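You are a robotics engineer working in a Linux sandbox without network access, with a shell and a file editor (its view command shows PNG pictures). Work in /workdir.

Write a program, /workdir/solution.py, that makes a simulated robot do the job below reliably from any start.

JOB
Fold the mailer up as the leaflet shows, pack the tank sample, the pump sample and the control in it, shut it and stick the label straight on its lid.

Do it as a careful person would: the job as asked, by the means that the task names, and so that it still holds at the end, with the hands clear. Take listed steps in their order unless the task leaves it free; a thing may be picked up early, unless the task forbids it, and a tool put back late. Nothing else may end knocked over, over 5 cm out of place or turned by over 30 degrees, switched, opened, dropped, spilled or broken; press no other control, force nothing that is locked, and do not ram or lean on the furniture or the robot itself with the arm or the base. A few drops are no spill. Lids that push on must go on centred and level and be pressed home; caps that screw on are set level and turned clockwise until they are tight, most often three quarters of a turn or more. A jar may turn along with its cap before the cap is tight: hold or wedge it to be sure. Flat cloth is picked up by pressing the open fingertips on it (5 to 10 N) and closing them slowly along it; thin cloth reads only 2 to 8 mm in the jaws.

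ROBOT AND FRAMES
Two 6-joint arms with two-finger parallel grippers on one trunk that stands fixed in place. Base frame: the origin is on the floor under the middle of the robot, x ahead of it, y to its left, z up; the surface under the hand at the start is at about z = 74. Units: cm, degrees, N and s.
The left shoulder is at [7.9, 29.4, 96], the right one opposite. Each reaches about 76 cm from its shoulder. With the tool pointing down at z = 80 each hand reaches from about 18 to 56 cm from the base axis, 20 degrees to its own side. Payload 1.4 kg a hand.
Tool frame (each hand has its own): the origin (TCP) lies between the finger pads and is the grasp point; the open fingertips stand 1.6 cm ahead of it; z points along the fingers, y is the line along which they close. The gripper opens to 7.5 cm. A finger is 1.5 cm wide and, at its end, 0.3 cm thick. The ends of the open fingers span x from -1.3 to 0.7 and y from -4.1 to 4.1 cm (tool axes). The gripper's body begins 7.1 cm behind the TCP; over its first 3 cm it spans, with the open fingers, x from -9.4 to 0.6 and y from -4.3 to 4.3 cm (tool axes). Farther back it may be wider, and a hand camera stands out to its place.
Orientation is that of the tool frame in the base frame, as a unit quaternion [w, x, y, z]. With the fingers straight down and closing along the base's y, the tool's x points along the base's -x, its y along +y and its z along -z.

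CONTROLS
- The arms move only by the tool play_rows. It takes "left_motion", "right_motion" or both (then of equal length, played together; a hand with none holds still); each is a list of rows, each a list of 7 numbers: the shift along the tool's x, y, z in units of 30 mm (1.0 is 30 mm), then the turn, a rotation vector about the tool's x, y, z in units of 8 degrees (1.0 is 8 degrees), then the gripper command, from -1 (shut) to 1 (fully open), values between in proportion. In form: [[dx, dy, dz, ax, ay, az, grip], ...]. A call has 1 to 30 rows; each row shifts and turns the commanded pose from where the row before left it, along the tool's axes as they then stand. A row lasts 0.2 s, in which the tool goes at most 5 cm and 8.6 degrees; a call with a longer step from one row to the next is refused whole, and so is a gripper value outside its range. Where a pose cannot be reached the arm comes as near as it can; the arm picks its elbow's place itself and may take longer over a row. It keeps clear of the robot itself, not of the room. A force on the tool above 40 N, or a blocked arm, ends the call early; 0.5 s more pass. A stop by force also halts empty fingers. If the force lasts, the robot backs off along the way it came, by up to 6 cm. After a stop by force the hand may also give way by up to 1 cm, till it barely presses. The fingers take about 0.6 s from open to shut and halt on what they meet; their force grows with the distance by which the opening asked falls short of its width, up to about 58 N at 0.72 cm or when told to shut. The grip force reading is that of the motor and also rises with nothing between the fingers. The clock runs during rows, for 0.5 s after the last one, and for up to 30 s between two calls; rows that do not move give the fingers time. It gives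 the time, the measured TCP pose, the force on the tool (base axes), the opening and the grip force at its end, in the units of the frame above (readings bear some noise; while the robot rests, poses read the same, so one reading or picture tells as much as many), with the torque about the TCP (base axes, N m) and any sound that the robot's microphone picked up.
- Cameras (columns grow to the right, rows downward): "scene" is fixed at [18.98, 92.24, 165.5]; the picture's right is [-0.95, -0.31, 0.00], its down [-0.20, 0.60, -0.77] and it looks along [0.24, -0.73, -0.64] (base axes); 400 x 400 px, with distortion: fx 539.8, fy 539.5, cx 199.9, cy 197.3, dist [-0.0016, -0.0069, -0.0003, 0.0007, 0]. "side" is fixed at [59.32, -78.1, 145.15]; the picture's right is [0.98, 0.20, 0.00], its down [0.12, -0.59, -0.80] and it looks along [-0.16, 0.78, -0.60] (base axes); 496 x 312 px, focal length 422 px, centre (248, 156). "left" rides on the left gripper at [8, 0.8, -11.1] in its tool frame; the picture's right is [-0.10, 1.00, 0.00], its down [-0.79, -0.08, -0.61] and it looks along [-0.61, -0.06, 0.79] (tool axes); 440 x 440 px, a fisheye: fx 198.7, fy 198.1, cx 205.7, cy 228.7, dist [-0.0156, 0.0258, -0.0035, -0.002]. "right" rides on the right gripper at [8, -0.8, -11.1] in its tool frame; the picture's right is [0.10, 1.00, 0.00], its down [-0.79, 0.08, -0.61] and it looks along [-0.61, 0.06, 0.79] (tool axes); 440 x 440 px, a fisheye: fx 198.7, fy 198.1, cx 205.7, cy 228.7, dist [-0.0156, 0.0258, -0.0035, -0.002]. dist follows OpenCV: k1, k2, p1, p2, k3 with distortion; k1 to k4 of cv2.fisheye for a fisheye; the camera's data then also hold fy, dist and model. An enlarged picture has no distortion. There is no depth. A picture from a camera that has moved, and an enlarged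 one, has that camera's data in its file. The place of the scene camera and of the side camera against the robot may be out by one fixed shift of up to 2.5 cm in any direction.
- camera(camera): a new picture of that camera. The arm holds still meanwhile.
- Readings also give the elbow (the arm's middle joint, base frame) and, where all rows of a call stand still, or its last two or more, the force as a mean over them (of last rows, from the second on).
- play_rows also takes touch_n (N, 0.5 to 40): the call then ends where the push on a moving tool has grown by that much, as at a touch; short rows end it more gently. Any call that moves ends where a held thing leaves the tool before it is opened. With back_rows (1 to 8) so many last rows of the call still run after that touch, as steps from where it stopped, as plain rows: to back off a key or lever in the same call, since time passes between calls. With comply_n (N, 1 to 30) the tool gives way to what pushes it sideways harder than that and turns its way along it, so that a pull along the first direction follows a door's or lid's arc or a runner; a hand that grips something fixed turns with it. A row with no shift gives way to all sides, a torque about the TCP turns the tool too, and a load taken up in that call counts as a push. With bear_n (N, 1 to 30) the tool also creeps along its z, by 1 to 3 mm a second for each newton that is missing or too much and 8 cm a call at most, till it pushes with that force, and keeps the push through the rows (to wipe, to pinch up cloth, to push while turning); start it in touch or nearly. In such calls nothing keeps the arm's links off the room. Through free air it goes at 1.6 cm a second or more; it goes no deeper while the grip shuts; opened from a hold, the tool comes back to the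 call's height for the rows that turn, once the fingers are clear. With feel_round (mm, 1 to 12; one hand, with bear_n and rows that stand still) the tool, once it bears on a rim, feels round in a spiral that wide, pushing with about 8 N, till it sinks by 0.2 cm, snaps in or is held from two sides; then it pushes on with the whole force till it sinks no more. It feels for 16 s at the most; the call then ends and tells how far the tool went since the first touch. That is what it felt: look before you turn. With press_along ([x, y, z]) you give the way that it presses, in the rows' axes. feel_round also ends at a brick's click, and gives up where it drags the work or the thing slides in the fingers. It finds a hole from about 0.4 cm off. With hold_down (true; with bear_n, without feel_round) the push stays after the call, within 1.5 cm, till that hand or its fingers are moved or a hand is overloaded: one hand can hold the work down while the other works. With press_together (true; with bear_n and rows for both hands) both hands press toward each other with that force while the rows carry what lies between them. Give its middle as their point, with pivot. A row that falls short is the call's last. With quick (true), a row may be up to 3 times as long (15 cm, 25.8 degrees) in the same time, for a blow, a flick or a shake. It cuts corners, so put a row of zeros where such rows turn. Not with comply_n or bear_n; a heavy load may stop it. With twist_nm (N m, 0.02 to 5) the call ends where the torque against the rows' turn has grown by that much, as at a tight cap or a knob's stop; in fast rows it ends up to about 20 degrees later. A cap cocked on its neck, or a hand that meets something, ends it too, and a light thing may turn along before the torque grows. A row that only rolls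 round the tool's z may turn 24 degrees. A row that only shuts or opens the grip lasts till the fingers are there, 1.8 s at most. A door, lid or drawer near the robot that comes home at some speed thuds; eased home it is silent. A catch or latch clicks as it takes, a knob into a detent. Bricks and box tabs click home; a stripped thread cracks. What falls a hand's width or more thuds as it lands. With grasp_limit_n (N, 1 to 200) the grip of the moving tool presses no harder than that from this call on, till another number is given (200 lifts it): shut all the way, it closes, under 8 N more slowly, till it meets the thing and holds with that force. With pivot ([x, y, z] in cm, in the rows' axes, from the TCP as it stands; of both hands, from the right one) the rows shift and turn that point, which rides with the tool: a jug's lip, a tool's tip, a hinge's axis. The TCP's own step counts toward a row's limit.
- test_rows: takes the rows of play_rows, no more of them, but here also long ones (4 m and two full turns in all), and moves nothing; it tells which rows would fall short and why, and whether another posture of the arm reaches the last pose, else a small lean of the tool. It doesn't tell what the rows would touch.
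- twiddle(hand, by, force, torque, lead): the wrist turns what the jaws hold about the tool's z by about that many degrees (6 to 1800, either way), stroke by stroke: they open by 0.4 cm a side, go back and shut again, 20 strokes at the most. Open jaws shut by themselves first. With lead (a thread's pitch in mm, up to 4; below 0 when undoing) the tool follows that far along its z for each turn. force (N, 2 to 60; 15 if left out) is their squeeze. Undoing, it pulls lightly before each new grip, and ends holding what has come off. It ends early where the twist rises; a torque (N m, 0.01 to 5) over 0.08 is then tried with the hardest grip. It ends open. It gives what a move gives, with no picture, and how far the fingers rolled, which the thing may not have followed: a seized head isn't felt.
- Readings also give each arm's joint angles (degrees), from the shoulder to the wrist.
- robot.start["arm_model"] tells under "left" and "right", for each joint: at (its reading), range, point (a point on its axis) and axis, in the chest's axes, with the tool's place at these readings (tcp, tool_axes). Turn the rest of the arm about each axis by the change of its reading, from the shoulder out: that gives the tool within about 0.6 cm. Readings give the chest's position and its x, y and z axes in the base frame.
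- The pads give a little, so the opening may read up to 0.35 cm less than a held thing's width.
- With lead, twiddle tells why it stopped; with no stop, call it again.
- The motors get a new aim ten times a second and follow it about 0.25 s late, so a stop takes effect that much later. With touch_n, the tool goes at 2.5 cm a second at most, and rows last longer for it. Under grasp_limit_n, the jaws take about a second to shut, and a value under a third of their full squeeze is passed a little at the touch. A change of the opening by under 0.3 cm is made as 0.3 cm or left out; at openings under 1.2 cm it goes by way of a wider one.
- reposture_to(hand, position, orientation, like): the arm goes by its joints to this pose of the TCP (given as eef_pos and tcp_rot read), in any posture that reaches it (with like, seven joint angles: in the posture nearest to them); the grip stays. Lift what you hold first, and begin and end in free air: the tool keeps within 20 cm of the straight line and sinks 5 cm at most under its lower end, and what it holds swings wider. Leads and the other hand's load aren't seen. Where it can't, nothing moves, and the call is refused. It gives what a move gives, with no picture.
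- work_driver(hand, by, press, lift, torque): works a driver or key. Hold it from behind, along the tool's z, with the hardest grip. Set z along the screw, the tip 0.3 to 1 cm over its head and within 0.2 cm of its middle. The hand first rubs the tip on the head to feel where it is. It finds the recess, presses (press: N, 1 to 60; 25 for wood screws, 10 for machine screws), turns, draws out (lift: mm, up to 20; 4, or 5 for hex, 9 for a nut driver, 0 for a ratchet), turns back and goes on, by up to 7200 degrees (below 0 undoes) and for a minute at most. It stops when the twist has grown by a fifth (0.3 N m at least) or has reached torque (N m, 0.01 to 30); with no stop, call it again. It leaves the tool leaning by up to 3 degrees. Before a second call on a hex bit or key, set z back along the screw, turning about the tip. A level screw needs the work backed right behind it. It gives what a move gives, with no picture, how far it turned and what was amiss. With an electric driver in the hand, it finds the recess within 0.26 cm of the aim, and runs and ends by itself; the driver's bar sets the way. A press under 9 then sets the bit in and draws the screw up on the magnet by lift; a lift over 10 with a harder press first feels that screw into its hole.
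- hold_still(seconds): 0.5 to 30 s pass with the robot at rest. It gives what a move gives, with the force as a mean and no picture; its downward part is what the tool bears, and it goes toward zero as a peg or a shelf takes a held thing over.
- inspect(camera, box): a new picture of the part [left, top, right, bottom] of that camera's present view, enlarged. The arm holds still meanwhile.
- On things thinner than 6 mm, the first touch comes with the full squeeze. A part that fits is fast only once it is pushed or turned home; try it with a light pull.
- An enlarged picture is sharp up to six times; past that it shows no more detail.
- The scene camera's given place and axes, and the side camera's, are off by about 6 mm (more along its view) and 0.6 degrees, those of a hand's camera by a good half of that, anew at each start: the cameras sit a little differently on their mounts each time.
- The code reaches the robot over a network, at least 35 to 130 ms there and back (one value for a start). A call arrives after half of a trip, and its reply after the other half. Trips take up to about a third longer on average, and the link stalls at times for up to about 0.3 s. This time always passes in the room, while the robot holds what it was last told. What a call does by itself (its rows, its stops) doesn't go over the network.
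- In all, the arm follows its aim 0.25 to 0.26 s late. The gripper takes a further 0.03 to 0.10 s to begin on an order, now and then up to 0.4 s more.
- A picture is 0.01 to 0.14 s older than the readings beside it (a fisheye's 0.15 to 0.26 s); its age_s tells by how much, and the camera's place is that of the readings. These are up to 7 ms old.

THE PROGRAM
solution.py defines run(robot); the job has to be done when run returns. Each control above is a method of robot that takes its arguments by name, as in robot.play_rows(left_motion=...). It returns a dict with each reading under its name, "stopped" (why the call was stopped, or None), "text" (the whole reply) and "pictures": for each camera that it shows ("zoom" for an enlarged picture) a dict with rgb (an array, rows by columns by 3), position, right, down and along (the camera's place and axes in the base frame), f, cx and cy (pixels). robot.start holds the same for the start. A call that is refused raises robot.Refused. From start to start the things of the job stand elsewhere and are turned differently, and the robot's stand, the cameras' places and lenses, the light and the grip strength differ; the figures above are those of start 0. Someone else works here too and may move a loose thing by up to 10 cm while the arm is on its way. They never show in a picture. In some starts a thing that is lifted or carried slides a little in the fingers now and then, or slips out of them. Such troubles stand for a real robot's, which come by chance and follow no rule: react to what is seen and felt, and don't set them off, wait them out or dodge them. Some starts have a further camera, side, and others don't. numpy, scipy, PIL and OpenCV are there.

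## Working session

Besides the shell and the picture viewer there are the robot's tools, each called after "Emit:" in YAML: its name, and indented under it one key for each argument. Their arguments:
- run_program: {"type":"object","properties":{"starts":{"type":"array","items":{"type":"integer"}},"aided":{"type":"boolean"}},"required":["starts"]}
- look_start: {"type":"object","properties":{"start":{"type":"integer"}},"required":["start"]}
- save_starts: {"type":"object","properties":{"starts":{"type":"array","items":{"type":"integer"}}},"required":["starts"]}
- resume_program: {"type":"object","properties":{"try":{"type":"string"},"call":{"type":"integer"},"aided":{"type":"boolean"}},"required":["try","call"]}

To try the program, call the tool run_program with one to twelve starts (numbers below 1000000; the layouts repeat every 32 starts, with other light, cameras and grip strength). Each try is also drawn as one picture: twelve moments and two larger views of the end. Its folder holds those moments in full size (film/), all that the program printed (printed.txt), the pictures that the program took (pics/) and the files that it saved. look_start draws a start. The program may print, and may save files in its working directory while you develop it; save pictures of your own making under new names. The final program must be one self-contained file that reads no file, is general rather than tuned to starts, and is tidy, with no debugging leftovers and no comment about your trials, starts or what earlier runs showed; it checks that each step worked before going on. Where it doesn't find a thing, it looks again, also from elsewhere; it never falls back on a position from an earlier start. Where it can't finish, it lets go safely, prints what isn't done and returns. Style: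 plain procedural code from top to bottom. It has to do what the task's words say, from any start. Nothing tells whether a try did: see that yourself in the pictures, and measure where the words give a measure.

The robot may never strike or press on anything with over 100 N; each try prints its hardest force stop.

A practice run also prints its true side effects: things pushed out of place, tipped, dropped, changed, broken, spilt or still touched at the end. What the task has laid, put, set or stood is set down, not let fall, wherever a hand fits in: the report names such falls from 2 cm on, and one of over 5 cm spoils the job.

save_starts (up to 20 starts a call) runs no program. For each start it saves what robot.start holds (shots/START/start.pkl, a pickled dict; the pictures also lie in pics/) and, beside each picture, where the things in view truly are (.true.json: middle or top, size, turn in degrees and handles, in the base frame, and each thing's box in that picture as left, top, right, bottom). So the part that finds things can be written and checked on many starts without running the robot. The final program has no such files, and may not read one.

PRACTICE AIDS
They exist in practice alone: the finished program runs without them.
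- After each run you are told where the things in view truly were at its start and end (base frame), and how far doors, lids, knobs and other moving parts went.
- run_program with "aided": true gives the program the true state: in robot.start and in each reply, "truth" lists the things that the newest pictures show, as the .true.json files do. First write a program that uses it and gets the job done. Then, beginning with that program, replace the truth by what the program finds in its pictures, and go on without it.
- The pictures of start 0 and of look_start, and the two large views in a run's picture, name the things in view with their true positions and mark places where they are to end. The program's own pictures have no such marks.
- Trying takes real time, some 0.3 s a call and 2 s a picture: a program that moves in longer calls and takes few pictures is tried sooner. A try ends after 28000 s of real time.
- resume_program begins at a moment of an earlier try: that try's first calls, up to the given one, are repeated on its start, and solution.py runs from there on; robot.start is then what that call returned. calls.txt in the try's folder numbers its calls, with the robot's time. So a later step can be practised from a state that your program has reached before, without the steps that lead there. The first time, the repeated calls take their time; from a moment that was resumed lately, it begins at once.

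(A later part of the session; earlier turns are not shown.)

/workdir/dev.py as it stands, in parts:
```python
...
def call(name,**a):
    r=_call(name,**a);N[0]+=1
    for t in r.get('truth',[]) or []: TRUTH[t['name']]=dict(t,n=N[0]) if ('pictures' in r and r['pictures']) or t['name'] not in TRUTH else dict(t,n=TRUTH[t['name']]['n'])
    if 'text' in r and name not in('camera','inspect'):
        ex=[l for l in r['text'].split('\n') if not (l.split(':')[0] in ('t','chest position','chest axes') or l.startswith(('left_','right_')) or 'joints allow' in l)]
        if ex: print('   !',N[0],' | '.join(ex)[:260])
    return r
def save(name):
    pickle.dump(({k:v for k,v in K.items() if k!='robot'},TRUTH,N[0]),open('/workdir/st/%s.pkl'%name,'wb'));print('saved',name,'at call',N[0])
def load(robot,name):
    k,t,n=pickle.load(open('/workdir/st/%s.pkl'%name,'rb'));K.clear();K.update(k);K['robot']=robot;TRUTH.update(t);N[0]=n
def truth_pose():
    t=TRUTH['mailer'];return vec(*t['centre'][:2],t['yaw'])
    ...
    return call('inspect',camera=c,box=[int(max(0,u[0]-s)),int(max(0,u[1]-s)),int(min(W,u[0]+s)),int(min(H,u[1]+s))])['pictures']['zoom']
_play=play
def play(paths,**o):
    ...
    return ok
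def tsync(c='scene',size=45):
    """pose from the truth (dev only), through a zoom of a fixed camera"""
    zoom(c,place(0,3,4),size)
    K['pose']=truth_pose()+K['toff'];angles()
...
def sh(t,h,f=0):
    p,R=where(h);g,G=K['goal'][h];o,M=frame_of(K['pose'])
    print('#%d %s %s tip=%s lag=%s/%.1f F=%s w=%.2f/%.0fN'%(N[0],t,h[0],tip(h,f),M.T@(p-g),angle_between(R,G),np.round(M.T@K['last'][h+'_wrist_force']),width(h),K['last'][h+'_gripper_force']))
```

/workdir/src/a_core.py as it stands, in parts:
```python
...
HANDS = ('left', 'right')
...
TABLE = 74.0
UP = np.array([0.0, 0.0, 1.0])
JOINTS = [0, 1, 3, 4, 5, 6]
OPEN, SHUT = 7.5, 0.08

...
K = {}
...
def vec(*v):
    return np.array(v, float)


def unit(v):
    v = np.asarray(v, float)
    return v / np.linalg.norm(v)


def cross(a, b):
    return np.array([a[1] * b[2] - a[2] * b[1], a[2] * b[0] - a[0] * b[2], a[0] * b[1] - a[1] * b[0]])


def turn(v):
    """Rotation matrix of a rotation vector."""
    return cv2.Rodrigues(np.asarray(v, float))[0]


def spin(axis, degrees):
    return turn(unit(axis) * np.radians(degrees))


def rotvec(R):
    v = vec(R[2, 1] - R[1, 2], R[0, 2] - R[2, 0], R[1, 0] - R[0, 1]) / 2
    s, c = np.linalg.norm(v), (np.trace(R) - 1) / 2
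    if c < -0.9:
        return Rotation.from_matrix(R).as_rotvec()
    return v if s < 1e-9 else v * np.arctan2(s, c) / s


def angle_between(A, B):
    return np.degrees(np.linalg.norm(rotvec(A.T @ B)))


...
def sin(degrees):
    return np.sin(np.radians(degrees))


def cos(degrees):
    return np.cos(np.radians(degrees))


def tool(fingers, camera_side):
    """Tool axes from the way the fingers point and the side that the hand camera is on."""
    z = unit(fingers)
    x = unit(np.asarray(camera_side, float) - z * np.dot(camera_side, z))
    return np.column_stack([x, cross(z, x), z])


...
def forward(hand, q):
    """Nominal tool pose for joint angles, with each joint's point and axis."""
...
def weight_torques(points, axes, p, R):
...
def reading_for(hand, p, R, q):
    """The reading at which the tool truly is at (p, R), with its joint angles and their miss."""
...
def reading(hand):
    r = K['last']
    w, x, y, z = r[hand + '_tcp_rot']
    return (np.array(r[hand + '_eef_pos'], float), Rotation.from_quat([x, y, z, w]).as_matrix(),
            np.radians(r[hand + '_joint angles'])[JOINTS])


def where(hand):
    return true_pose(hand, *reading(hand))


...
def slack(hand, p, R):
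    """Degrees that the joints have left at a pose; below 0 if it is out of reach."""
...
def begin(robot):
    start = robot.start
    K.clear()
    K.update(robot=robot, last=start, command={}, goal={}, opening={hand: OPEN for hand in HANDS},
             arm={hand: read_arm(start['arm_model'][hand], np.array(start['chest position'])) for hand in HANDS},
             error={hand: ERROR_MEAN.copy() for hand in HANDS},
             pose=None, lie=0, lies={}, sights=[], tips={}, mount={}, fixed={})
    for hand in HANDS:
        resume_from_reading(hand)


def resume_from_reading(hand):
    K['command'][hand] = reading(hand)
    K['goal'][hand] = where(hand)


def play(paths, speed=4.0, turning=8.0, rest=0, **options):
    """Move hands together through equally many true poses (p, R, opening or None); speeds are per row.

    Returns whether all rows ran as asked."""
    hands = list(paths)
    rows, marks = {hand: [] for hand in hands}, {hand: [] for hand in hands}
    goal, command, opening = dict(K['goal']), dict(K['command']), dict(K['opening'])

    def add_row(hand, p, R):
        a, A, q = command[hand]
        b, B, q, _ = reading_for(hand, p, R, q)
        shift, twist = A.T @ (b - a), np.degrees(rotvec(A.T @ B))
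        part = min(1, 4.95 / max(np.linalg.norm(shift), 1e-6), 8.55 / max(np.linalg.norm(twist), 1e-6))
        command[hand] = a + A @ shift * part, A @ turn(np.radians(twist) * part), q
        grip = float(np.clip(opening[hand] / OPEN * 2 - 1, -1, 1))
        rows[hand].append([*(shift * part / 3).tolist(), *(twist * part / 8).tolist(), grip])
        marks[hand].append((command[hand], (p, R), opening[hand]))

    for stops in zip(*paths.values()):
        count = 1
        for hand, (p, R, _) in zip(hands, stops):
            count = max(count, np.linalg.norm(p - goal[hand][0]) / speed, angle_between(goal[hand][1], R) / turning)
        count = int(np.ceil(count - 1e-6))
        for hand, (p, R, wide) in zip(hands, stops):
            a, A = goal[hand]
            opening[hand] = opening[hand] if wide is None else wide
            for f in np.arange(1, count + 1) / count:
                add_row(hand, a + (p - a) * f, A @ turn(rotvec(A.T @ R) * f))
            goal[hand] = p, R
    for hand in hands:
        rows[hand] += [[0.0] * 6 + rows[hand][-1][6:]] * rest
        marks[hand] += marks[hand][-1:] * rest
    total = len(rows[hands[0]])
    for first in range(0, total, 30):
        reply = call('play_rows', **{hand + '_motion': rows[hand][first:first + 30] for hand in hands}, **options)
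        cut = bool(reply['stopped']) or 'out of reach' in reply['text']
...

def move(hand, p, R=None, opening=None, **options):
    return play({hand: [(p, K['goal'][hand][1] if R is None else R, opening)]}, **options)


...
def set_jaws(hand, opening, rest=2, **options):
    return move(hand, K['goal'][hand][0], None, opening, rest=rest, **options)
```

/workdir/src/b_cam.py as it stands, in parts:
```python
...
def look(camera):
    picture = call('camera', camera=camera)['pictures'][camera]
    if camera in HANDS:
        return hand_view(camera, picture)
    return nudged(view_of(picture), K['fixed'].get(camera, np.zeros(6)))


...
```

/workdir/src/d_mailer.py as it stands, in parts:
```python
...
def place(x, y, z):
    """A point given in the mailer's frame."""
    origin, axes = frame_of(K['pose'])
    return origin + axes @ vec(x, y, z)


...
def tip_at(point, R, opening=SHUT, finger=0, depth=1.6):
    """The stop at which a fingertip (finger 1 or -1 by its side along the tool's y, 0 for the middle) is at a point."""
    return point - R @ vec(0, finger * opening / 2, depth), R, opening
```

View /workdir/v/a.png

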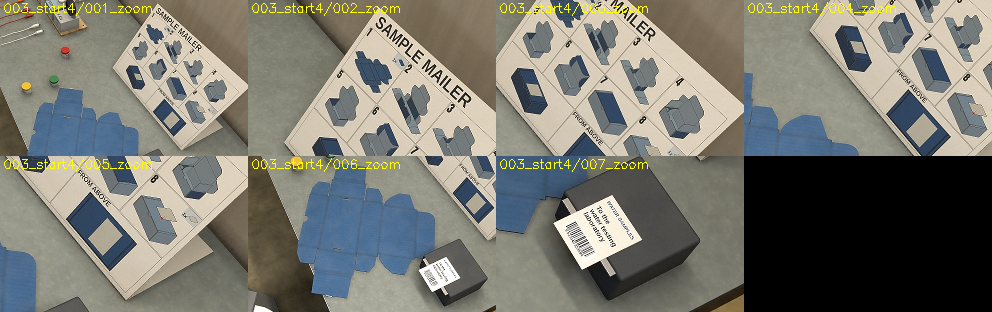

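```bash
cd /workdir; cat runs/*/lag.txt | wc -l; python3 -c "
import numpy as np,glob
np.set_printoptions(precision=3,suppress=True,linewidth=170)
D=np.vstack([np.loadtxt(f,ndmin=2) for f in glob.glob('runs/*/lag.txt')])
for s in (1,-1):
  d=D[D[:,0]==s]
  print(s,len(d))
  if len(d)<5: continue
  for j in range(6):
    dq=d[:,7+j];t=d[:,13+j]
    A=np.column_stack([t,np.ones(len(t))]);c=np.linalg.lstsq(A,dq,rcond=None)[0]
    print(j,'k=%.1f Nm/rad'%(1/c[0]),'off %.2f deg'%np.degrees(c[1]),'res %.2f deg'%np.degrees(np.std(dq-A@c)),'dq pct',np.degrees(np.percentile(dq,[5,25,50,75,95])),'tau',np.percentile(t,[5,25,50,75,95]))
"; python3 - <<'E'
import pickle,numpy as np
s=pickle.load(open('/workdir/shots/29/start.pkl','rb'))
m=s['arm_model']['right']
for k,v in m.items(): print(k,v)
E
```

```text
109
1 0
-1 109
0 k=94.1 Nm/rad off 0.13 deg res 0.28 deg dq pct [-0.286  0.132  0.315  0.751  1.051] tau [-0.258  0.022  0.379  0.803  1.277]
1 k=75.1 Nm/rad off -0.09 deg res 0.53 deg dq pct [-4.299 -3.529 -2.441 -0.395  0.476] tau [-5.688 -4.518 -2.684 -0.492  0.388]
2 k=156.8 Nm/rad off -0.29 deg res 0.65 deg dq pct [-1.663 -1.146 -0.584  0.023  0.714] tau [-2.374 -1.263 -0.759 -0.004  1.138]
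3 k=31.6 Nm/rad off 1.31 deg res 1.78 deg dq pct [-0.423  0.143  2.624  4.526  6.211] tau [-0.955  0.131  0.971  1.357  2.031]
4 k=19.1 Nm/rad off 0.18 deg res 0.68 deg dq pct [-0.782 -0.206  0.447  1.026  2.015] tau [-0.166 -0.032  0.102  0.229  0.441]
5 k=27.1 Nm/rad off 0.36 deg res 0.39 deg dq pct [-0.343  0.275  0.647  0.877  1.357] tau [-0.188 -0.005  0.128  0.207  0.336]
at [21.34, 21.39, 0.0, 85.0, 73.37, 89.66, 21.31]
range [[-148.0, 173.0], [-88.0, 118.0], [0.0, 0.0], [2.0, 175.0], [-88.0, 88.0], [2.0, 178.0], [-118.0, 118.0]]
point [[6.0, -30.0, -4.09], [7.86, -29.27, 0.0], [7.86, -29.27, 0.0], [16.83, -25.77, 24.58], [40.3, -16.6, 23.43], [44.01, -15.15, 16.04], [40.33, -16.56, 12.5]]
axis [[0.0, 0.0, 1.0], [-0.364, 0.9314, 0.0], [0.0, 0.0, 0.0], [-0.364, 0.9314, 0.0], [-0.364, 0.9314, 0.0], [-0.9314, -0.364, -0.0043], [0.0019, 0.0071, -1.0]]
slides [False, False, False, False, False, False, False]
tcp [35.96, -16.47, -0.61]
tool_axes [[-1.0, -0.0005, -0.0019], [-0.0005, 1.0, 0.0071], [0.0019, 0.0071, -1.0]]
```

```bash
cd /workdir; python3 -c "
import numpy as np,glob
np.set_printoptions(precision=2,suppress=True,linewidth=170)
for f in sorted(glob.glob('runs/*/lag.txt'))[-4:-2]:
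  d=np.loadtxt(f,ndmin=2)
  print(f)
  for r in d[:14]: print(np.degrees(r[7:13]),r[13:19])
"
```

```text
runs/021_start29/lag.txt
[ 0.49 -0.54  0.02 -0.03  0.1   0.7 ] [-0.26 -0.39 -0.07  0.14  0.17 -0.  ]
[ 0.57 -3.64 -0.71  3.91  0.8   0.65] [ 0.46 -4.23 -0.76  1.26  0.28  0.16]
[ 0.75 -3.51 -0.83  4.03  1.04  0.67] [ 0.7  -4.54 -1.18  1.04  0.34  0.12]
[ 1.27 -3.31 -0.7   3.63  2.09  1.16] [ 1.5  -4.52 -1.18  0.97  0.2   0.16]
[ 0.98 -3.17 -0.96  3.86  1.47  0.88] [ 1.04 -3.89 -0.75  1.17  0.16  0.26]
[ 0.82 -3.04 -1.19  4.02  1.03  0.88] [ 0.93 -4.6  -3.05 -0.27  0.17 -0.02]
[ 0.33 -2.72 -1.3   3.28  0.58  0.57] [ 0.56 -2.58  0.64  1.95  0.01  0.32]
runs/022_start29/lag.txt
[ 0.49 -0.54  0.02 -0.03  0.1   0.7 ] [-0.26 -0.39 -0.07  0.14  0.17 -0.  ]
[ 0.57 -4.02 -1.12  4.93  0.8   0.66] [ 0.58 -4.85 -0.74  1.51  0.46  0.16]
[ 0.56 -3.85 -1.38  5.14  0.91  0.65] [ 0.87 -5.09 -1.4   1.09  0.31  0.09]
[ 1.21 -3.55 -1.3   4.65  2.17  1.31] [ 1.03 -4.56 -1.05  1.13  0.4   0.21]
[ 0.68 -3.47 -1.2   4.18  1.15  0.84] [ 0.84 -3.92 -0.81  1.28  0.07  0.25]
[ 0.26 -3.06 -1.1   2.62  0.87  0.73] [ 0.14 -3.75 -2.79 -0.35  0.01  0.14]
[ 0.13  0.06 -0.57  0.27  0.36  0.4 ] [ 0.06 -0.96 -1.14 -0.46 -0.04  0.02]
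[-0.39  0.54 -0.42  0.18 -0.51 -0.33] [ 0.3  -0.34 -1.43 -0.96 -0.12 -0.2 ]
[-0.52 -0.32 -0.17  0.04 -0.46 -0.19] [ 0.06 -0.73 -0.74 -0.19 -0.03  0.02]
[ 0.14 -4.06 -1.08  4.8   0.77  0.56] [ 0.39 -5.04 -1.25  1.27  0.44  0.16]
[ 0.32 -3.8  -1.43  5.13  1.12  0.56] [ 0.51 -5.05 -1.65  1.    0.24  0.13]
[ 0.99 -3.6  -1.19  4.6   2.38  1.17] [ 1.22 -4.53 -1.05  1.15  0.23  0.27]
[ 0.83 -3.39 -1.14  4.2   1.71  1.16] [ 0.7  -3.63  0.2   1.91  0.27  0.13]
[ 0.03 -2.59 -1.37  2.56  1.03  0.5 ] [ 0.08 -4.05 -3.27 -0.53  0.03  0.09]
```

```bash
cd /workdir; cat > solution.py <<'E'
import sys; sys.path.insert(0,'/workdir')
from dev import *
def run(robot):
    begin(robot)
    rng=np.random.default_rng(int(abs(robot.start['left_eef_pos'][0])*100))
    log=[]
    for k in range(14):
        st={}
        for h in HANDS:
            s=SIDE[h]
            while True:
                R=tool((rng.uniform(-0.3,0.7),-s*rng.uniform(0,1.0),-1),(cos(a:=rng.uniform(90,200)),s*sin(a),0))
                p=vec(rng.uniform(28,45),s*rng.uniform(14,22),rng.uniform(88,92))
                if slack(h,p,R)>8:break
            st[h]=[p,R]
        for j in range(4):
            q0={h:K['command'][h][2].copy() for h in HANDS}
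            if j==0:
                ok=play({h:[(st[h][0],st[h][1],None)] for h in HANDS})
            else:
                for h in HANDS:
                    st[h][0]=st[h][0]+rng.normal(size=3)*[0,1.5,0.7,0.3][j];st[h][1]=turn(rng.normal(size=3)*[0,0.05,0.03,0.01][j])@st[h][1]
                ok=play({h:[(st[h][0],st[h][1],None)] for h in HANDS},speed=1.0,turning=3)
            if not ok: break
            for h in HANDS:
                p,R,q=reading(h);a,A,qc=K['command'][h];t,_,P,X=forward(h,q)
                J=np.vstack([np.cross(X,t-P).T,X.T])
                dq=np.linalg.solve(J,np.r_[p-a,rotvec(R@A.T)])
                log.append(np.r_[SIDE[h],j,q,qc-q0[h],dq,weight_torques(P,X,t,R),p-a])
    np.save('fr.npy',np.array(log))
E
```

```text
(no output)
```

Emit:
run_program:
  starts: [2,6]
  aided: true

```text
start 2: the program ran to its end; ended at 74 s after 55 calls; force stops 0; side effects: none; picture: runs/025_start2/film.png
truly, at the start (base frame, cm): mailer middle [37.7, -2.3, 74.1], turned -110.0 degrees; tank sample middle [53.2, 17.0, 75.7], turned -116.0 degrees; mailer inside top [38.1, -2.4, 74.3], turned -110.0 degrees; pump sample middle [63.0, 26.7, 75.7], turned 57.0 degrees; control middle [51.3, 31.8, 75.7], turned 22.0 degrees; label middle [49.5, -28.3, 81.5], turned -109.0 degrees; mailer right front ear middle [26.6, -9.7, 74.1], turned to -0.0 degrees (shut 90.0, open 0.0); mailer front wall middle [30.2, 0.5, 74.1], turned to 0.0 degrees (shut 90.0, open 0.0); mailer right outer wall middle [33.7, -13.3, 74.1], turned to -0.0 degrees (shut 90.0, open 0.0); mailer right wall top middle [32.6, -16.4, 74.1], turned to -0.0 degrees (shut 90.0, open 0.0); mailer right inner wall middle [31.5, -19.3, 74.1], turned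 to -0.0 degrees (shut 90.0, open 0.0); mailer left front ear middle [33.9, 10.5, 74.1], turned to -0.0 degrees (shut 90.0, open 0.0); mailer right back ear middle [41.5, -15.1, 74.1], turned to 0.0 degrees (shut 90.0, open 0.0); mailer back wall middle [45.3, -5.0, 74.1], turned to -0.0 degrees (shut 90.0, open 0.0); mailer left outer wall middle [41.7, 8.8, 74.1], turned to -0.0 degrees (shut 90.0, open 0.0); mailer left wall top middle [42.8, 11.8, 74.1], turned to -0.0 degrees (shut 90.0, open 0.0)
truly, at the end (base frame, cm): mailer middle [37.7, -2.3, 74.1], turned -110.0 degrees; tank sample middle [53.2, 17.0, 75.7], turned -116.0 degrees; mailer inside top [38.1, -2.4, 74.3], turned -110.0 degrees; pump sample middle [63.0, 26.7, 75.7], turned 57.0 degrees; control middle [51.3, 31.8, 75.7], turned 22.0 degrees; label middle [49.5, -28.3, 81.5], turned -109.0 degrees; mailer left front ear middle [33.9, 10.5, 74.1], turned to -0.0 degrees (shut 90.0, open 0.0); mailer right back ear middle [41.5, -15.1, 74.1], turned to 0.0 degrees (shut 90.0, open 0.0); mailer left wall top middle [42.8, 11.8, 74.1], turned to -0.0 degrees (shut 90.0, open 0.0); mailer left inner wall middle [43.9, 14.7, 74.1], turned to -0.0 degrees (shut 90.0, open 0.0); mailer left outer wall middle [41.7, 8.8, 74.1], turned to -0.0 degrees (shut 90.0, open 0.0); mailer right lid wing middle [49.4, -17.0, 74.1], turned to 0.0 degrees (shut 90.0, open 0.0); mailer right outer wall middle [33.7, -13.3, 74.1], turned to -0.0 degrees (shut 90.0, open 0.0); mailer right wall top middle [32.6, -16.4, 74.1], turned to -0.0 degrees (shut 90.0, open 0.0); mailer right inner wall middle [31.5, -19.3, 74.1], turned to -0.0 degrees (shut 90.0, open 0.0); mailer front wall middle [30.2, 0.5, 74.1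], turned to 0.0 degrees (shut 90.0, open 0.0)
truly, parts that move: mailer right front ear turns from 90 (shut) to 0 (open) degrees: -0 at the start, -0 to -0 on the way, -0 at the end; mailer front wall turns from 90 (shut) to 0 (open) degrees: 0 at the start, 0 to 0 on the way, 0 at the end; mailer right outer wall turns from 90 (shut) to 0 (open) degrees: -0 at the start, -0 to -0 on the way, -0 at the end; mailer right wall top turns from 90 (shut) to 0 (open) degrees: -0 at the start, -0 to -0 on the way, -0 at the end; mailer right inner wall turns from 90 (shut) to 0 (open) degrees: -0 at the start, -0 to -0 on the way, -0 at the end; mailer left front ear turns from 90 (shut) to 0 (open) degrees: -0 at the start, -0 to -0 on the way, -0 at the end; mailer right back ear turns from 90 (shut) to 0 (open) degrees: 0 at the start, 0 to 0 on the way, 0 at the end; mailer back wall turns from 90 (shut) to 0 (open) degrees: -0 at the start, -0 to -0 on the way, -0 at the end
   ! 35 left hand out of reach, approached as far as the arm can: row 2 (row 2: joint 4 at its end (1 is at the shoulder); short by 0.6 cm and 1.0 degrees)

start 6: the program ran to its end; ended at 79 s after 56 calls; force stops 0; side effects: none; picture: runs/025_start6/film.png
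truly, at the start (base frame, cm): mailer middle [40.6, 0.7, 74.1], turned -109.0 degrees; tank sample middle [51.2, 33.7, 75.7], turned 10.0 degrees; mailer inside top [41.0, 0.5, 74.3], turned -109.0 degrees; pump sample middle [72.1, 21.6, 75.7], turned -64.0 degrees; control middle [38.3, 25.3, 75.7], turned -142.0 degrees; label middle [53.0, -24.7, 81.5], turned -93.0 degrees; mailer left front ear middle [36.6, 13.4, 74.1], turned to -0.0 degrees (shut 90.0, open 0.0); mailer left inner wall middle [46.5, 17.8, 74.1], turned to -0.0 degrees (shut 90.0, open 0.0); mailer left wall top middle [45.5, 14.8, 74.1], turned to -0.0 degrees (shut 90.0, open 0.0); mailer left outer wall middle [44.4, 11.8, 74.1], turned to -0.0 degrees (shut 90.0, open 0.0); mailer front wall middle [33.0, 3.3, 74.1], turned to 0.0 degrees (shut 90.0, open 0.0); mailer left back ear middle [51.6, 8.2, 74.1], turned to 0.0 degrees (shut 90.0, open 0.0); label feeder middle [57.3, -24.9, 77.7], turned -93.0 degrees; mailer back wall middle [48.2, -2.0, 74.1], turned to -0.0 degrees (shut 90.0, open 0.0); mailer right front ear middle [29.6, -6.9, 74.1], turned to -0.0 degrees (shut 90.0, open 0.0); mailer right inner wall middle [34.7, -16.5, 74.1], turned to -0.0 degrees (shut 90.0, open 0.0)
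truly, at the end (base frame, cm): mailer middle [40.6, 0.7, 74.1], turned -109.0 degrees; tank sample middle [51.2, 33.7, 75.7], turned 10.0 degrees; mailer inside top [41.0, 0.5, 74.3], turned -109.0 degrees; pump sample middle [72.1, 21.6, 75.7], turned -64.0 degrees; control middle [38.3, 25.3, 75.7], turned -142.0 degrees; label middle [53.0, -24.7, 81.5], turned -93.0 degrees; mailer right inner wall middle [34.7, -16.5, 74.1], turned to -0.0 degrees (shut 90.0, open 0.0); mailer right wall top middle [35.7, -13.5, 74.1], turned to -0.0 degrees (shut 90.0, open 0.0); mailer left front ear middle [36.6, 13.4, 74.1], turned to -0.0 degrees (shut 90.0, open 0.0); mailer right outer wall middle [36.8, -10.4, 74.1], turned to -0.0 degrees (shut 90.0, open 0.0); mailer right front ear middle [29.6, -6.9, 74.1], turned to -0.0 degrees (shut 90.0, open 0.0); mailer left inner wall middle [46.5, 17.8, 74.1], turned to -0.0 degrees (shut 90.0, open 0.0); mailer left wall top middle [45.5, 14.8, 74.1], turned to -0.0 degrees (shut 90.0, open 0.0); mailer left outer wall middle [44.4, 11.8, 74.1], turned to -0.0 degrees (shut 90.0, open 0.0); mailer right back ear middle [44.6, -12.1, 74.1], turned to 0.0 degrees (shut 90.0, open 0.0); mailer front wall middle [33.0, 3.3, 74.1], turned to 0.0 degrees (shut 90.0, open 0.0)
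truly, parts that move: mailer left front ear turns from 90 (shut) to 0 (open) degrees: -0 at the start, -0 to -0 on the way, -0 at the end; mailer left inner wall turns from 90 (shut) to 0 (open) degrees: -0 at the start, -0 to -0 on the way, -0 at the end; mailer left wall top turns from 90 (shut) to 0 (open) degrees: -0 at the start, -0 to -0 on the way, -0 at the end; mailer left outer wall turns from 90 (shut) to 0 (open) degrees: -0 at the start, -0 to -0 on the way, -0 at the end; mailer front wall turns from 90 (shut) to 0 (open) degrees: 0 at the start, 0 to 0 on the way, 0 at the end; mailer left back ear turns from 90 (shut) to 0 (open) degrees: 0 at the start, 0 to 0 on the way, 0 at the end; mailer back wall turns from 90 (shut) to 0 (open) degrees: -0 at the start, -0 to -0 on the way, -0 at the end; mailer right front ear turns from 90 (shut) to 0 (open) degrees: -0 at the start, -0 to -0 on the way, -0 at the end
```

```bash
cd /workdir; python3 -c "
import numpy as np,glob
np.set_printoptions(precision=2,suppress=True,linewidth=170)
for f in sorted(glob.glob('runs/025*/fr.npy')):
  D=np.load(f)
  for s in (1,-1):
    d=D[D[:,0]==s]
    mv=np.degrees(d[:,8:14]);dq=np.degrees(d[:,14:20]);w=d[:,20:26]
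    print(f,s,'pos rms',np.sqrt((d[:,26:29]**2).mean(0)),'mean',d[:,26:29].mean(0))
    for j in range(6):
      m=(d[:,1]>0)&(np.abs(mv[:,j])>1.5) | (d[:,1]==0)&(np.abs(mv[:,j])>4)
      A=np.column_stack([np.ones(len(d)),np.sign(mv[:,j]),w[:,j]-w[:,j].mean()])
      c=np.linalg.lstsq(A[m],dq[m,j],rcond=None)[0]
      print('  ',j,m.sum(),c,'res %.2f'%np.std(dq[m,j]-A[m]@c),'all %.2f'%np.std(dq[:,j]))
d=np.load('runs/025_start2/fr.npy');d=d[d[:,0]==-1]
for r in d[:16]: print(int(r[1]),np.degrees(r[8:14]),np.degrees(r[14:20]))
"
```

```text
runs/025_start2/fr.npy 1 pos rms [0.12 0.13 0.16] mean [-0.02 -0.03 -0.08]
   0 23 [-0.02 -0.14  0.  ] res 0.19 all 0.22
   1 24 [ 0.16 -0.32  0.02] res 0.29 all 0.35
   2 29 [-0.   -0.18 -0.31] res 0.36 all 0.38
   3 35 [-0.02 -0.21  0.1 ] res 0.27 all 0.31
   4 28 [-0.14 -0.26 -0.15] res 0.18 all 0.30
   5 36 [ 0.14 -0.16  3.63] res 0.28 all 0.32
runs/025_start2/fr.npy -1 pos rms [0.11 0.13 0.14] mean [-0.01 -0.01  0.07]
   0 24 [ 0.02 -0.15  0.  ] res 0.18 all 0.25
   1 32 [-0.09 -0.26  0.01] res 0.25 all 0.32
   2 34 [-0.06 -0.19 -0.09] res 0.28 all 0.33
   3 37 [ 0.15 -0.2   0.14] res 0.25 all 0.35
   4 24 [ 0.04 -0.23  0.09] res 0.16 all 0.24
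   5 28 [-0.01 -0.27  6.87] res 0.23 all 0.31
runs/025_start6/fr.npy 1 pos rms [0.09 0.09 0.12] mean [-0.01 -0.01 -0.02]
   0 28 [ 0.04 -0.16  0.  ] res 0.16 all 0.20
   1 27 [ 0.06 -0.3  -0.01] res 0.19 all 0.32
   2 30 [-0.1  -0.21 -0.05] res 0.25 all 0.31
   3 32 [ 0.08 -0.22  0.08] res 0.23 all 0.33
   4 25 [ 0.04 -0.23  0.03] res 0.14 all 0.24
   5 32 [ 0.05 -0.25 -4.19] res 0.22 all 0.30
runs/025_start6/fr.npy -1 pos rms [0.13 0.1  0.1 ] mean [-0.07 -0.05  0.02]
   0 24 [-0.11 -0.12  0.  ] res 0.15 all 0.20
   1 33 [-0.15 -0.28 -0.01] res 0.16 all 0.33
   2 32 [ 0.09 -0.34 -0.09] res 0.31 all 0.40
   3 28 [ 0.12 -0.25  0.12] res 0.31 all 0.34
   4 30 [-0.1  -0.25 -0.03] res 0.23 all 0.30
   5 32 [-0.07 -0.24 -1.19] res 0.18 all 0.30
0 [-36.49   1.59  17.39 -24.03 -38.44 -71.97] [ 0.06 -0.45  0.14 -0.11  0.4   0.35]
1 [-1.41  2.3  -3.22  3.62 -0.25  0.69] [ 0.15 -0.1  -0.04 -0.09  0.07 -0.02]
2 [ 3.31 -5.31  5.44 -4.72  0.9   4.47] [-0.37  0.69 -0.78  0.88 -0.2  -0.68]
3 [-0.52  0.95 -1.51  2.16 -0.7  -2.05] [ 0.25 -0.23  0.28 -0.18  0.14  0.36]
0 [ 25.06 -33.57  41.01 -29.7   49.05 -22.2 ] [-0.16  0.2  -0.42  0.53 -0.22  0.4 ]
1 [ 6.24  0.29  5.18 -8.35  9.44  5.83] [-0.03 -0.39 -0.34  0.63 -0.15  0.02]
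2 [ 1.5  -2.11 -0.09  1.95  1.11  1.25] [-0.3   0.17 -0.13  0.22 -0.32 -0.32]
3 [-0.6  -1.78  1.04  0.25 -0.67 -1.04] [-0.09  0.23 -0.28 -0.02  0.09 -0.07]
0 [-25.86  14.87 -18.61  15.43 -44.26 -23.8 ] [ 0.39 -0.67  0.45 -0.28  0.61  0.44]
1 [-0.46  7.4  -1.16 -0.96  0.7   2.26] [-0.18 -0.39  0.47 -0.03 -0.09 -0.36]
2 [ 0.18  1.64 -2.01  0.34 -0.71 -2.72] [-0.34 -0.31  0.54 -0.24  0.18 -0.12]
3 [-1.05  0.35 -0.12 -0.52 -0.33 -0.19] [-0.02  0.08  0.11  0.17  0.35 -0.08]
0 [20.37 -0.66 -0.64 -9.89 39.98 39.09] [ 0.11 -0.1   0.14 -0.05 -0.05 -0.13]
1 [ 3.06 -3.28  4.69 -2.21  6.98  1.72] [-0.11  0.33 -0.29  0.2  -0.49 -0.21]
2 [-0.73  5.42 -4.12  2.61 -1.16 -1.74] [ 0.48 -0.56  0.65 -0.37  0.3   0.26]
3 [ 0.93 -0.43  0.8   0.37  0.05  1.26] [-0.18 -0.22 -0.02 -0.51  0.14 -0.44]
```

```bash
cd /workdir; python3 - <<'E'
import re
s=open('src/a_core.py').read()
old=s[s.index("def resume_from_reading"):s.index("def move(")]
new='''def resume_from_reading(hand):
    K['command'][hand] = reading(hand)
    K['goal'][hand] = where(hand)
    K['push'][hand] = np.zeros(3)


def give(hand, q, push):
    """The shift and turn by which the soft arm has to be sent beyond a pose to push there with a force."""
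    p, _, points, axes = forward(hand, q)
    levers = np.cross(axes, p - points)
    bend = levers @ push / 100 / STIFFNESS
    return bend @ levers, turn(bend @ axes)


def play(paths, speed=4.0, turning=8.0, rest=0, push=None, **options):
    """Move hands together through equally many true poses (p, R, opening or None); speeds are per row.

    A hand's push (N) is built up on the way to the first pose and stays. Returns whether all rows ran as asked."""
    hands = list(paths)
    rows, marks = {hand: [] for hand in hands}, {hand: [] for hand in hands}
    goal, command, opening = dict(K['goal']), dict(K['command']), dict(K['opening'])
    pushed, push = dict(K['push']), dict(K['push'], **(push or {}))

    def add_row(hand, p, R, force):
        a, A, q = command[hand]
        b, B, q, _ = reading_for(hand, p, R, q)
        beyond, tilt = give(hand, q, force)
        shift, twist = A.T @ (b + beyond - a), np.degrees(rotvec(A.T @ tilt @ B))
        part = min(1, 4.95 / max(np.linalg.norm(shift), 1e-6), 8.55 / max(np.linalg.norm(twist), 1e-6))
        command[hand] = a + A @ shift * part, A @ turn(np.radians(twist) * part), q
        grip = float(np.clip(opening[hand] / OPEN * 2 - 1, -1, 1))
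        rows[hand].append([*(shift * part / 3).tolist(), *(twist * part / 8).tolist(), grip])
        marks[hand].append((command[hand], (p, R), opening[hand], force))

    for stops in zip(*paths.values()):
        count = 1
        for hand, (p, R, _) in zip(hands, stops):
            count = max(count, np.linalg.norm(p - goal[hand][0]) / speed, angle_between(goal[hand][1], R) / turning,
                        np.linalg.norm(push[hand] - pushed[hand]) / 5)
        count = int(np.ceil(count - 1e-6))
        for hand, (p, R, wide) in zip(hands, stops):
            a, A = goal[hand]
            opening[hand] = opening[hand] if wide is None else wide
            for f in np.arange(1, count + 1) / count:
                add_row(hand, a + (p - a) * f, A @ turn(rotvec(A.T @ R) * f), pushed[hand] + (push[hand] - pushed[hand]) * f)
            goal[hand], pushed[hand] = (p, R), push[hand]
    for hand in hands:
        rows[hand] += [[0.0] * 6 + rows[hand][-1][6:]] * rest
        marks[hand] += marks[hand][-1:] * rest
    total = len(rows[hands[0]])
    for first in range(0, total, 30):
        reply = call('play_rows', **{hand + '_motion': rows[hand][first:first + 30] for hand in hands}, **options)
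        cut = bool(reply['stopped']) or 'out of reach' in reply['text']
        for hand in hands:
            K['command'][hand], K['goal'][hand], K['opening'][hand], K['push'][hand] = marks[hand][min(first + 30, total) - 1]
            if cut or 'bear_n' in options:
                resume_from_reading(hand)
        if cut:
            return False
    return True


'''
s=s.replace(old,new)
s=s.replace("OPEN, SHUT = 7.5, 0.08","STIFFNESS = np.array([80, 80, 80, 17, 12, 12])\nOPEN, SHUT = 7.5, 0.08")
s=s.replace("command={}, goal={},","command={}, goal={}, push={},")
s=s.replace('''def move(hand, p, R=None, opening=None, **options):
    return play({hand: [(p, K['goal'][hand][1] if R is None else R, opening)]}, **options)
''','''def follow(hand, stops, push=None, **options):
    return play({hand: stops}, push=None if push is None else {hand: push * np.ones(3)}, **options)


def move(hand, p, R=None, opening=None, **options):
    return follow(hand, [(p, K['goal'][hand][1] if R is None else R, opening)], **options)
''')
open('src/a_core.py','w').write(s)
d=open('dev.py').read()
d=d[:d.index("_play=play")]+d[d.index("def tsync"):]
d=d.replace("K['robot']=robot;","K['robot']=robot;K.setdefault('push',{h:np.zeros(3) for h in HANDS});")
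open('dev.py','w').write(d)
E
cat > solution.py <<'E'
import sys; sys.path.insert(0,'/workdir')
from dev import *
def run(robot):
    load(robot,'cal396');K['toff']=K['pose']-truth_pose()
    h='right'
    R=tool(-UP,(0,-1,0))
    for F,w,sp,d,rot in ((4,7.5,1,(0,5),0),(8,7.5,1,(0,-5),0),(16,7.5,1,(0,5),0),(8,7.5,3,(0,-5),0),(8,7.5,0.4,(-3,3),0),(8,0.08,1,(3,-3),0),(8,7.5,1,(0,0),20),(16,7.5,1,(0,0),-20)):
        a=K['pose'].copy()
        c=place(0,5,CARD)
        follow(h,[tip_at(c+2*UP,R,w)]);follow(h,[tip_at(c,R,w)],speed=0.7);follow(h,[tip_at(c,R,w)],push=-F*UP);sh('press',h)
        follow(h,[tip_at(c+vec(*d,0),spin(UP,rot)@R,w)],speed=sp,turning=3);sh('drag',h)
        shift(h,2*UP,push=0,speed=1);tsync()
        print(F,w,sp,d,rot,'moved',place(0,5,CARD)-c,K['pose'][2]-a[2])
E
```

```text
(no output)
```

Emit:
resume_program:
  try: "013_start29"
  call: 29
  aided: true

```text
start 29: the program ran to its end; ended at 95 s after 48 calls; force stops 0; side effects: none; picture: runs/026_start29/film.png
truly, at the start (base frame, cm): mailer middle [39.6, -6.9, 74.1], turned -90.0 degrees; tank sample middle [58.1, 24.5, 75.7], turned -67.0 degrees; mailer inside top [40.0, -6.9, 74.3], turned -90.0 degrees; pump sample middle [47.1, 17.0, 75.7], turned -46.0 degrees; control middle [58.3, 9.7, 75.7], turned 124.0 degrees; label middle [48.1, -35.8, 81.5], turned -74.0 degrees; mailer right outer wall middle [39.6, -18.6, 74.1], turned to -0.0 degrees (shut 90.0, open 0.0); mailer right front ear middle [31.7, -17.6, 74.1], turned to -0.0 degrees (shut 90.0, open 0.0); mailer right wall top middle [39.6, -21.9, 74.1], turned to -0.0 degrees (shut 90.0, open 0.0); red lead middle [38.4, 56.0, 74.2]; mailer right inner wall middle [39.6, -25.0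, 74.1], turned to -0.0 degrees (shut 90.0, open 0.0); white lead middle [38.4, 44.0, 74.2]; mailer front wall middle [31.6, -6.9, 74.1], turned to 0.0 degrees (shut 90.0, open 0.0); mailer right back ear middle [47.5, -17.6, 74.1], turned to 0.0 degrees (shut 90.0, open 0.0); mailer back wall middle [47.7, -6.9, 74.1], turned to -0.0 degrees (shut 90.0, open 0.0); red plug middle [50.4, 53.8, 74.6], turned -90.0 degrees
truly, at the end (base frame, cm): mailer middle [39.3, -9.1, 74.1], turned -87.0 degrees; tank sample middle [58.1, 24.5, 75.7], turned -67.0 degrees; mailer inside top [39.7, -9.1, 74.3], turned -87.0 degrees; pump sample middle [47.1, 17.0, 75.7], turned -46.0 degrees; control middle [58.3, 9.7, 75.7], turned 124.0 degrees; label middle [48.1, -35.8, 81.5], turned -74.0 degrees; mailer back wall middle [47.3, -8.7, 74.1], turned to -0.0 degrees (shut 90.0, open 0.0); mailer lid middle [55.2, -8.3, 74.2], turned to 0.1 degrees (shut 90.0, open 0.0); mailer right back ear middle [47.7, -19.4, 74.2], turned to 0.2 degrees (shut 90.0, open 0.0); mailer left back ear middle [46.7, 2.0, 74.2], turned to 0.2 degrees (shut 90.0, open 0.0); mailer right outer wall middle [39.8, -20.8, 74.2], turned to 0.0 degrees (shut 90.0, open 0.0); mailer left outer wall middle [38.7, 2.7, 74.2], turned to 0.0 degrees (shut 90.0, open 0.0); mailer front wall middle [31.3, -9.5, 74.2], turned to 0.1 degrees (shut 90.0, open 0.0); mailer right lid wing middle [55.7, -18.1, 74.2], turned to 0.1 degrees (shut 90.0, open 0.0); mailer left lid wing middle [54.8, 1.5, 74.2], turned to 0.1 degrees (shut 90.0, open 0.0); mailer right wall top middle [40.0, -24.0, 74.2], turned to 0.0 degrees (shut 90.0, open 0.0)
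truly, parts that move: mailer right outer wall turns from 90 (shut) to 0 (open) degrees: -0 at the start, -0 to 0.1 on the way, 0 at the end; mailer right front ear turns from 90 (shut) to 0 (open) degrees: -0 at the start, -0 to -0 on the way, 0 at the end; mailer right wall top turns from 90 (shut) to 0 (open) degrees: -0 at the start, -0 to -0 on the way, 0 at the end; mailer right inner wall turns from 90 (shut) to 0 (open) degrees: -0 at the start, -0 to -0 on the way, -0 at the end; mailer front wall turns from 90 (shut) to 0 (open) degrees: 0 at the start, 0 to 0.1 on the way, 0.1 at the end; mailer right back ear turns from 90 (shut) to 0 (open) degrees: 0 at the start, 0 to 0.2 on the way, 0.2 at the end; mailer back wall turns from 90 (shut) to 0 (open) degrees: -0 at the start, -0 to 0.1 on the way, -0 at the end; mailer left back ear turns from 90 (shut) to 0 (open) degrees: 0 at the start, 0 to 0.2 on the way, 0.2 at the end
#32 press r tip=[-0.08  4.83  0.19] lag=[-0.08 -0.16 -0.11]/0.3 F=[ 3. -2.  4.] w=7.49/0N
#33 drag r tip=[-3.55  4.95  0.22] lag=[ 1.37 -0.03 -0.09]/3.0 F=[ 7. -6.  4.] w=7.49/0N
   T#35 [39.8, -4.9, 74.2] -89.0 0 
4 7.5 1 (0, 5) 0 moved [0.2  2.09 0.  ] 1.0
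#38 press r tip=[-0.08  4.85  0.08] lag=[-0.07 -0.14 -0.22]/0.4 F=[-2.  0.  8.] w=7.49/0N
#39 drag r tip=[2.99 4.83 0.14] lag=[-1.91 -0.1  -0.16]/3.7 F=[-6.  3.  6.] w=7.49/0N
   T#41 [39.8, -7.2, 74.2] -88.0 0 
8 7.5 1 (0, -5) 0 moved [-0.   -2.21  0.  ] 1.0
#44 press r tip=[-0.18  4.8  -0.12] lag=[-0.18 -0.18 -0.42]/0.9 F=[ 0. -2. 14.] w=7.49/0N
#45 drag r tip=[-0.85  4.74 -0.02] lag=[ 3.92 -0.38 -0.34]/8.7 F=[ 8. -4. 14.] w=7.49/0N
   T#47 [39.7, -6.3, 74.2] -88.0 0 
16 7.5 1 (0, 5) 0 moved [-0.1  0.9  0. ] 0.0
#50 press r tip=[-0.04  4.93  0.08] lag=[-0.04 -0.05 -0.22]/0.6 F=[ 4. -7.  8.] w=7.49/0N
#51 drag r tip=[3.12 4.91 0.17] lag=[-1.78  0.08 -0.14]/3.3 F=[-6.  4.  7.] w=7.49/0N
   T#53 [39.6, -8.6, 74.2] -87.0 0 
8 7.5 3 (0, -5) 0 moved [-0.1  -2.21  0.  ] 1.0
#56 press r tip=[-0.05  4.94  0.1 ] lag=[-0.04 -0.05 -0.2 ]/0.5 F=[-1.  1.  7.] w=7.49/0N
#57 drag r tip=[-1.79  2.98  0.2 ] lag=[ 1.29  0.8  -0.1 ]/2.5 F=[ 5. -1.  8.] w=7.46/0N
   T#59 [38.1, -7.6, 74.2] -87.0 0 
8 7.5 0.4 (-3, 3) 0 moved [-1.5  1.   0. ] 0.0
#62 press r tip=[-0.06  4.89  0.09] lag=[-0.06 -0.1  -0.21]/0.5 F=[ 2. -4.  8.] w=0.00/35N
#63 drag r tip=[1.75 6.38 0.09] lag=[-1.33 -1.38 -0.21]/3.9 F=[-0. -4.  6.] w=0.00/35N
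   T#65 [39.4, -9.0, 74.2] -87.0 0 
8 0.08 1 (3, -3) 0 moved [ 1.3 -1.4  0. ] 0.0
#68 press r tip=[-0.07  4.93  0.06] lag=[-0.06 -0.06 -0.24]/0.5 F=[-1.  1.  8.] w=7.46/0N
#69 drag r tip=[0.28 4.96 0.11] lag=[ 0.26 -0.03 -0.19]/1.5 F=[-0.  3.  7.] w=7.46/0N
   T#71 [39.3, -9.1, 74.2] -87.0 0 
8 7.5 1 (0, 0) 20 moved [-0.1 -0.1  0. ] 0.0
#74 press r tip=[-0.44  4.8  -0.16] lag=[-0.43 -0.18 -0.46]/0.7 F=[ 1. -2. 16.] w=7.46/0N
#75 drag r tip=[-0.5  4.8 -0.1] lag=[-0.51 -0.19 -0.4 ]/3.4 F=[-0. -1. 13.] w=7.46/0N
   T#77 [39.3, -9.1, 74.1] -87.0 0 
16 7.5 1 (0, 0) -20 moved [0. 0. 0.] 0.0
```

```bash
cd /workdir; python3 - <<'E'
s=open('src/a_core.py').read()
s=s.replace('''def give(hand, q, push):
    """The shift and turn by which the soft arm has to be sent beyond a pose to push there with a force."""
    p, _, points, axes = forward(hand, q)
    levers = np.cross(axes, p - points)
    bend = levers @ push / 100 / STIFFNESS
    return bend @ levers, turn(bend @ axes)
''','''def give(hand, q, push):
    """The shift and turn by which the soft arm has to be sent beyond a pose to push there with a force."""
    p, R, points, axes = forward(hand, q)
    bend = np.cross(axes, p + R @ K['contact'][hand] - points) @ push / 100 / STIFFNESS
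    return bend @ np.cross(axes, p - points), turn(bend @ axes)
''')
s=s.replace("push={},","push={}, contact={hand: vec(0, 0, 1.6) for hand in HANDS},")
open('src/a_core.py','w').write(s)
d=open('dev.py').read()
d=d.replace("K['robot']=robot;","K['robot']=robot;K.setdefault('contact',{h:vec(0,0,1.6) for h in HANDS});")
open('dev.py','w').write(d)
E
cat > solution.py <<'E'
import sys; sys.path.insert(0,'/workdir')
from dev import *
def run(robot):
    load(robot,'cal396');K['toff']=K['pose']-truth_pose()
    h='right'
    R=tool(-UP,(0,-1,0))
    goal=vec(24.7+8.2-0.9,0,TABLE)
    for k in range(4):
        d=goal-place(0,0,0)
        if np.linalg.norm(d)<0.5:break
        c=place(0,2,CARD)
        follow(h,[tip_at(c+2*UP,R)]);follow(h,[tip_at(c,R)],speed=0.7);follow(h,[tip_at(c,R)],push=-8*UP)
        follow(h,[tip_at(c+unit(d)*0.2,R),tip_at(c+d,R)],speed=1.5,push=-8*UP+4.5*unit(d));sh('drag',h)
        shift(h,0*UP,push=-6*UP);shift(h,2*UP,push=0,speed=1);tsync()
        print(d,'moved',place(0,2,CARD)-c)
    shift(h,6*UP,opening=OPEN);look(h)
    save('edge')
    def RR(al): return tool(way(0,sin(al),-cos(al)),way(1,0,0))
    f=1 if RR(0)[:,1]@way(0,1,0)>0 else -1   # inner finger
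    X=3.5;yi=-3.8;w=7.5
    K['contact'][h]=vec(0,f*3.5,1.6)
    follow(h,[tip_at(place(X,yi,6),RR(18),w,f),tip_at(place(X,yi,3),RR(18),w,f)])
    follow(h,[tip_at(place(X,yi,CARD),RR(18),w,f)],speed=0.6);sh('touch',h,f)
    shift(h,0,push=-10*UP);sh('press',h,f);look(h)
    for a,w in ((18,6.6),(10,6.2),(2,5.8),(-6,5.2),(-14,4.4),(-20,3.4),(-22,2.4),(-22,1.4)):
        K['contact'][h]=vec(0,f*w/2,1.6)
        follow(h,[tip_at(place(X,yi,CARD),RR(a),w,f)],turning=3);sh('arc%d'%a,h,f)
        tsync('side',25)
    shift(h,0,push=0);set_jaws(h,3)
    move(h,*tip_at(place(X,yi-1,9),RR(-10),3,f));tsync('side',25)
E
```

```text
(no output)
```

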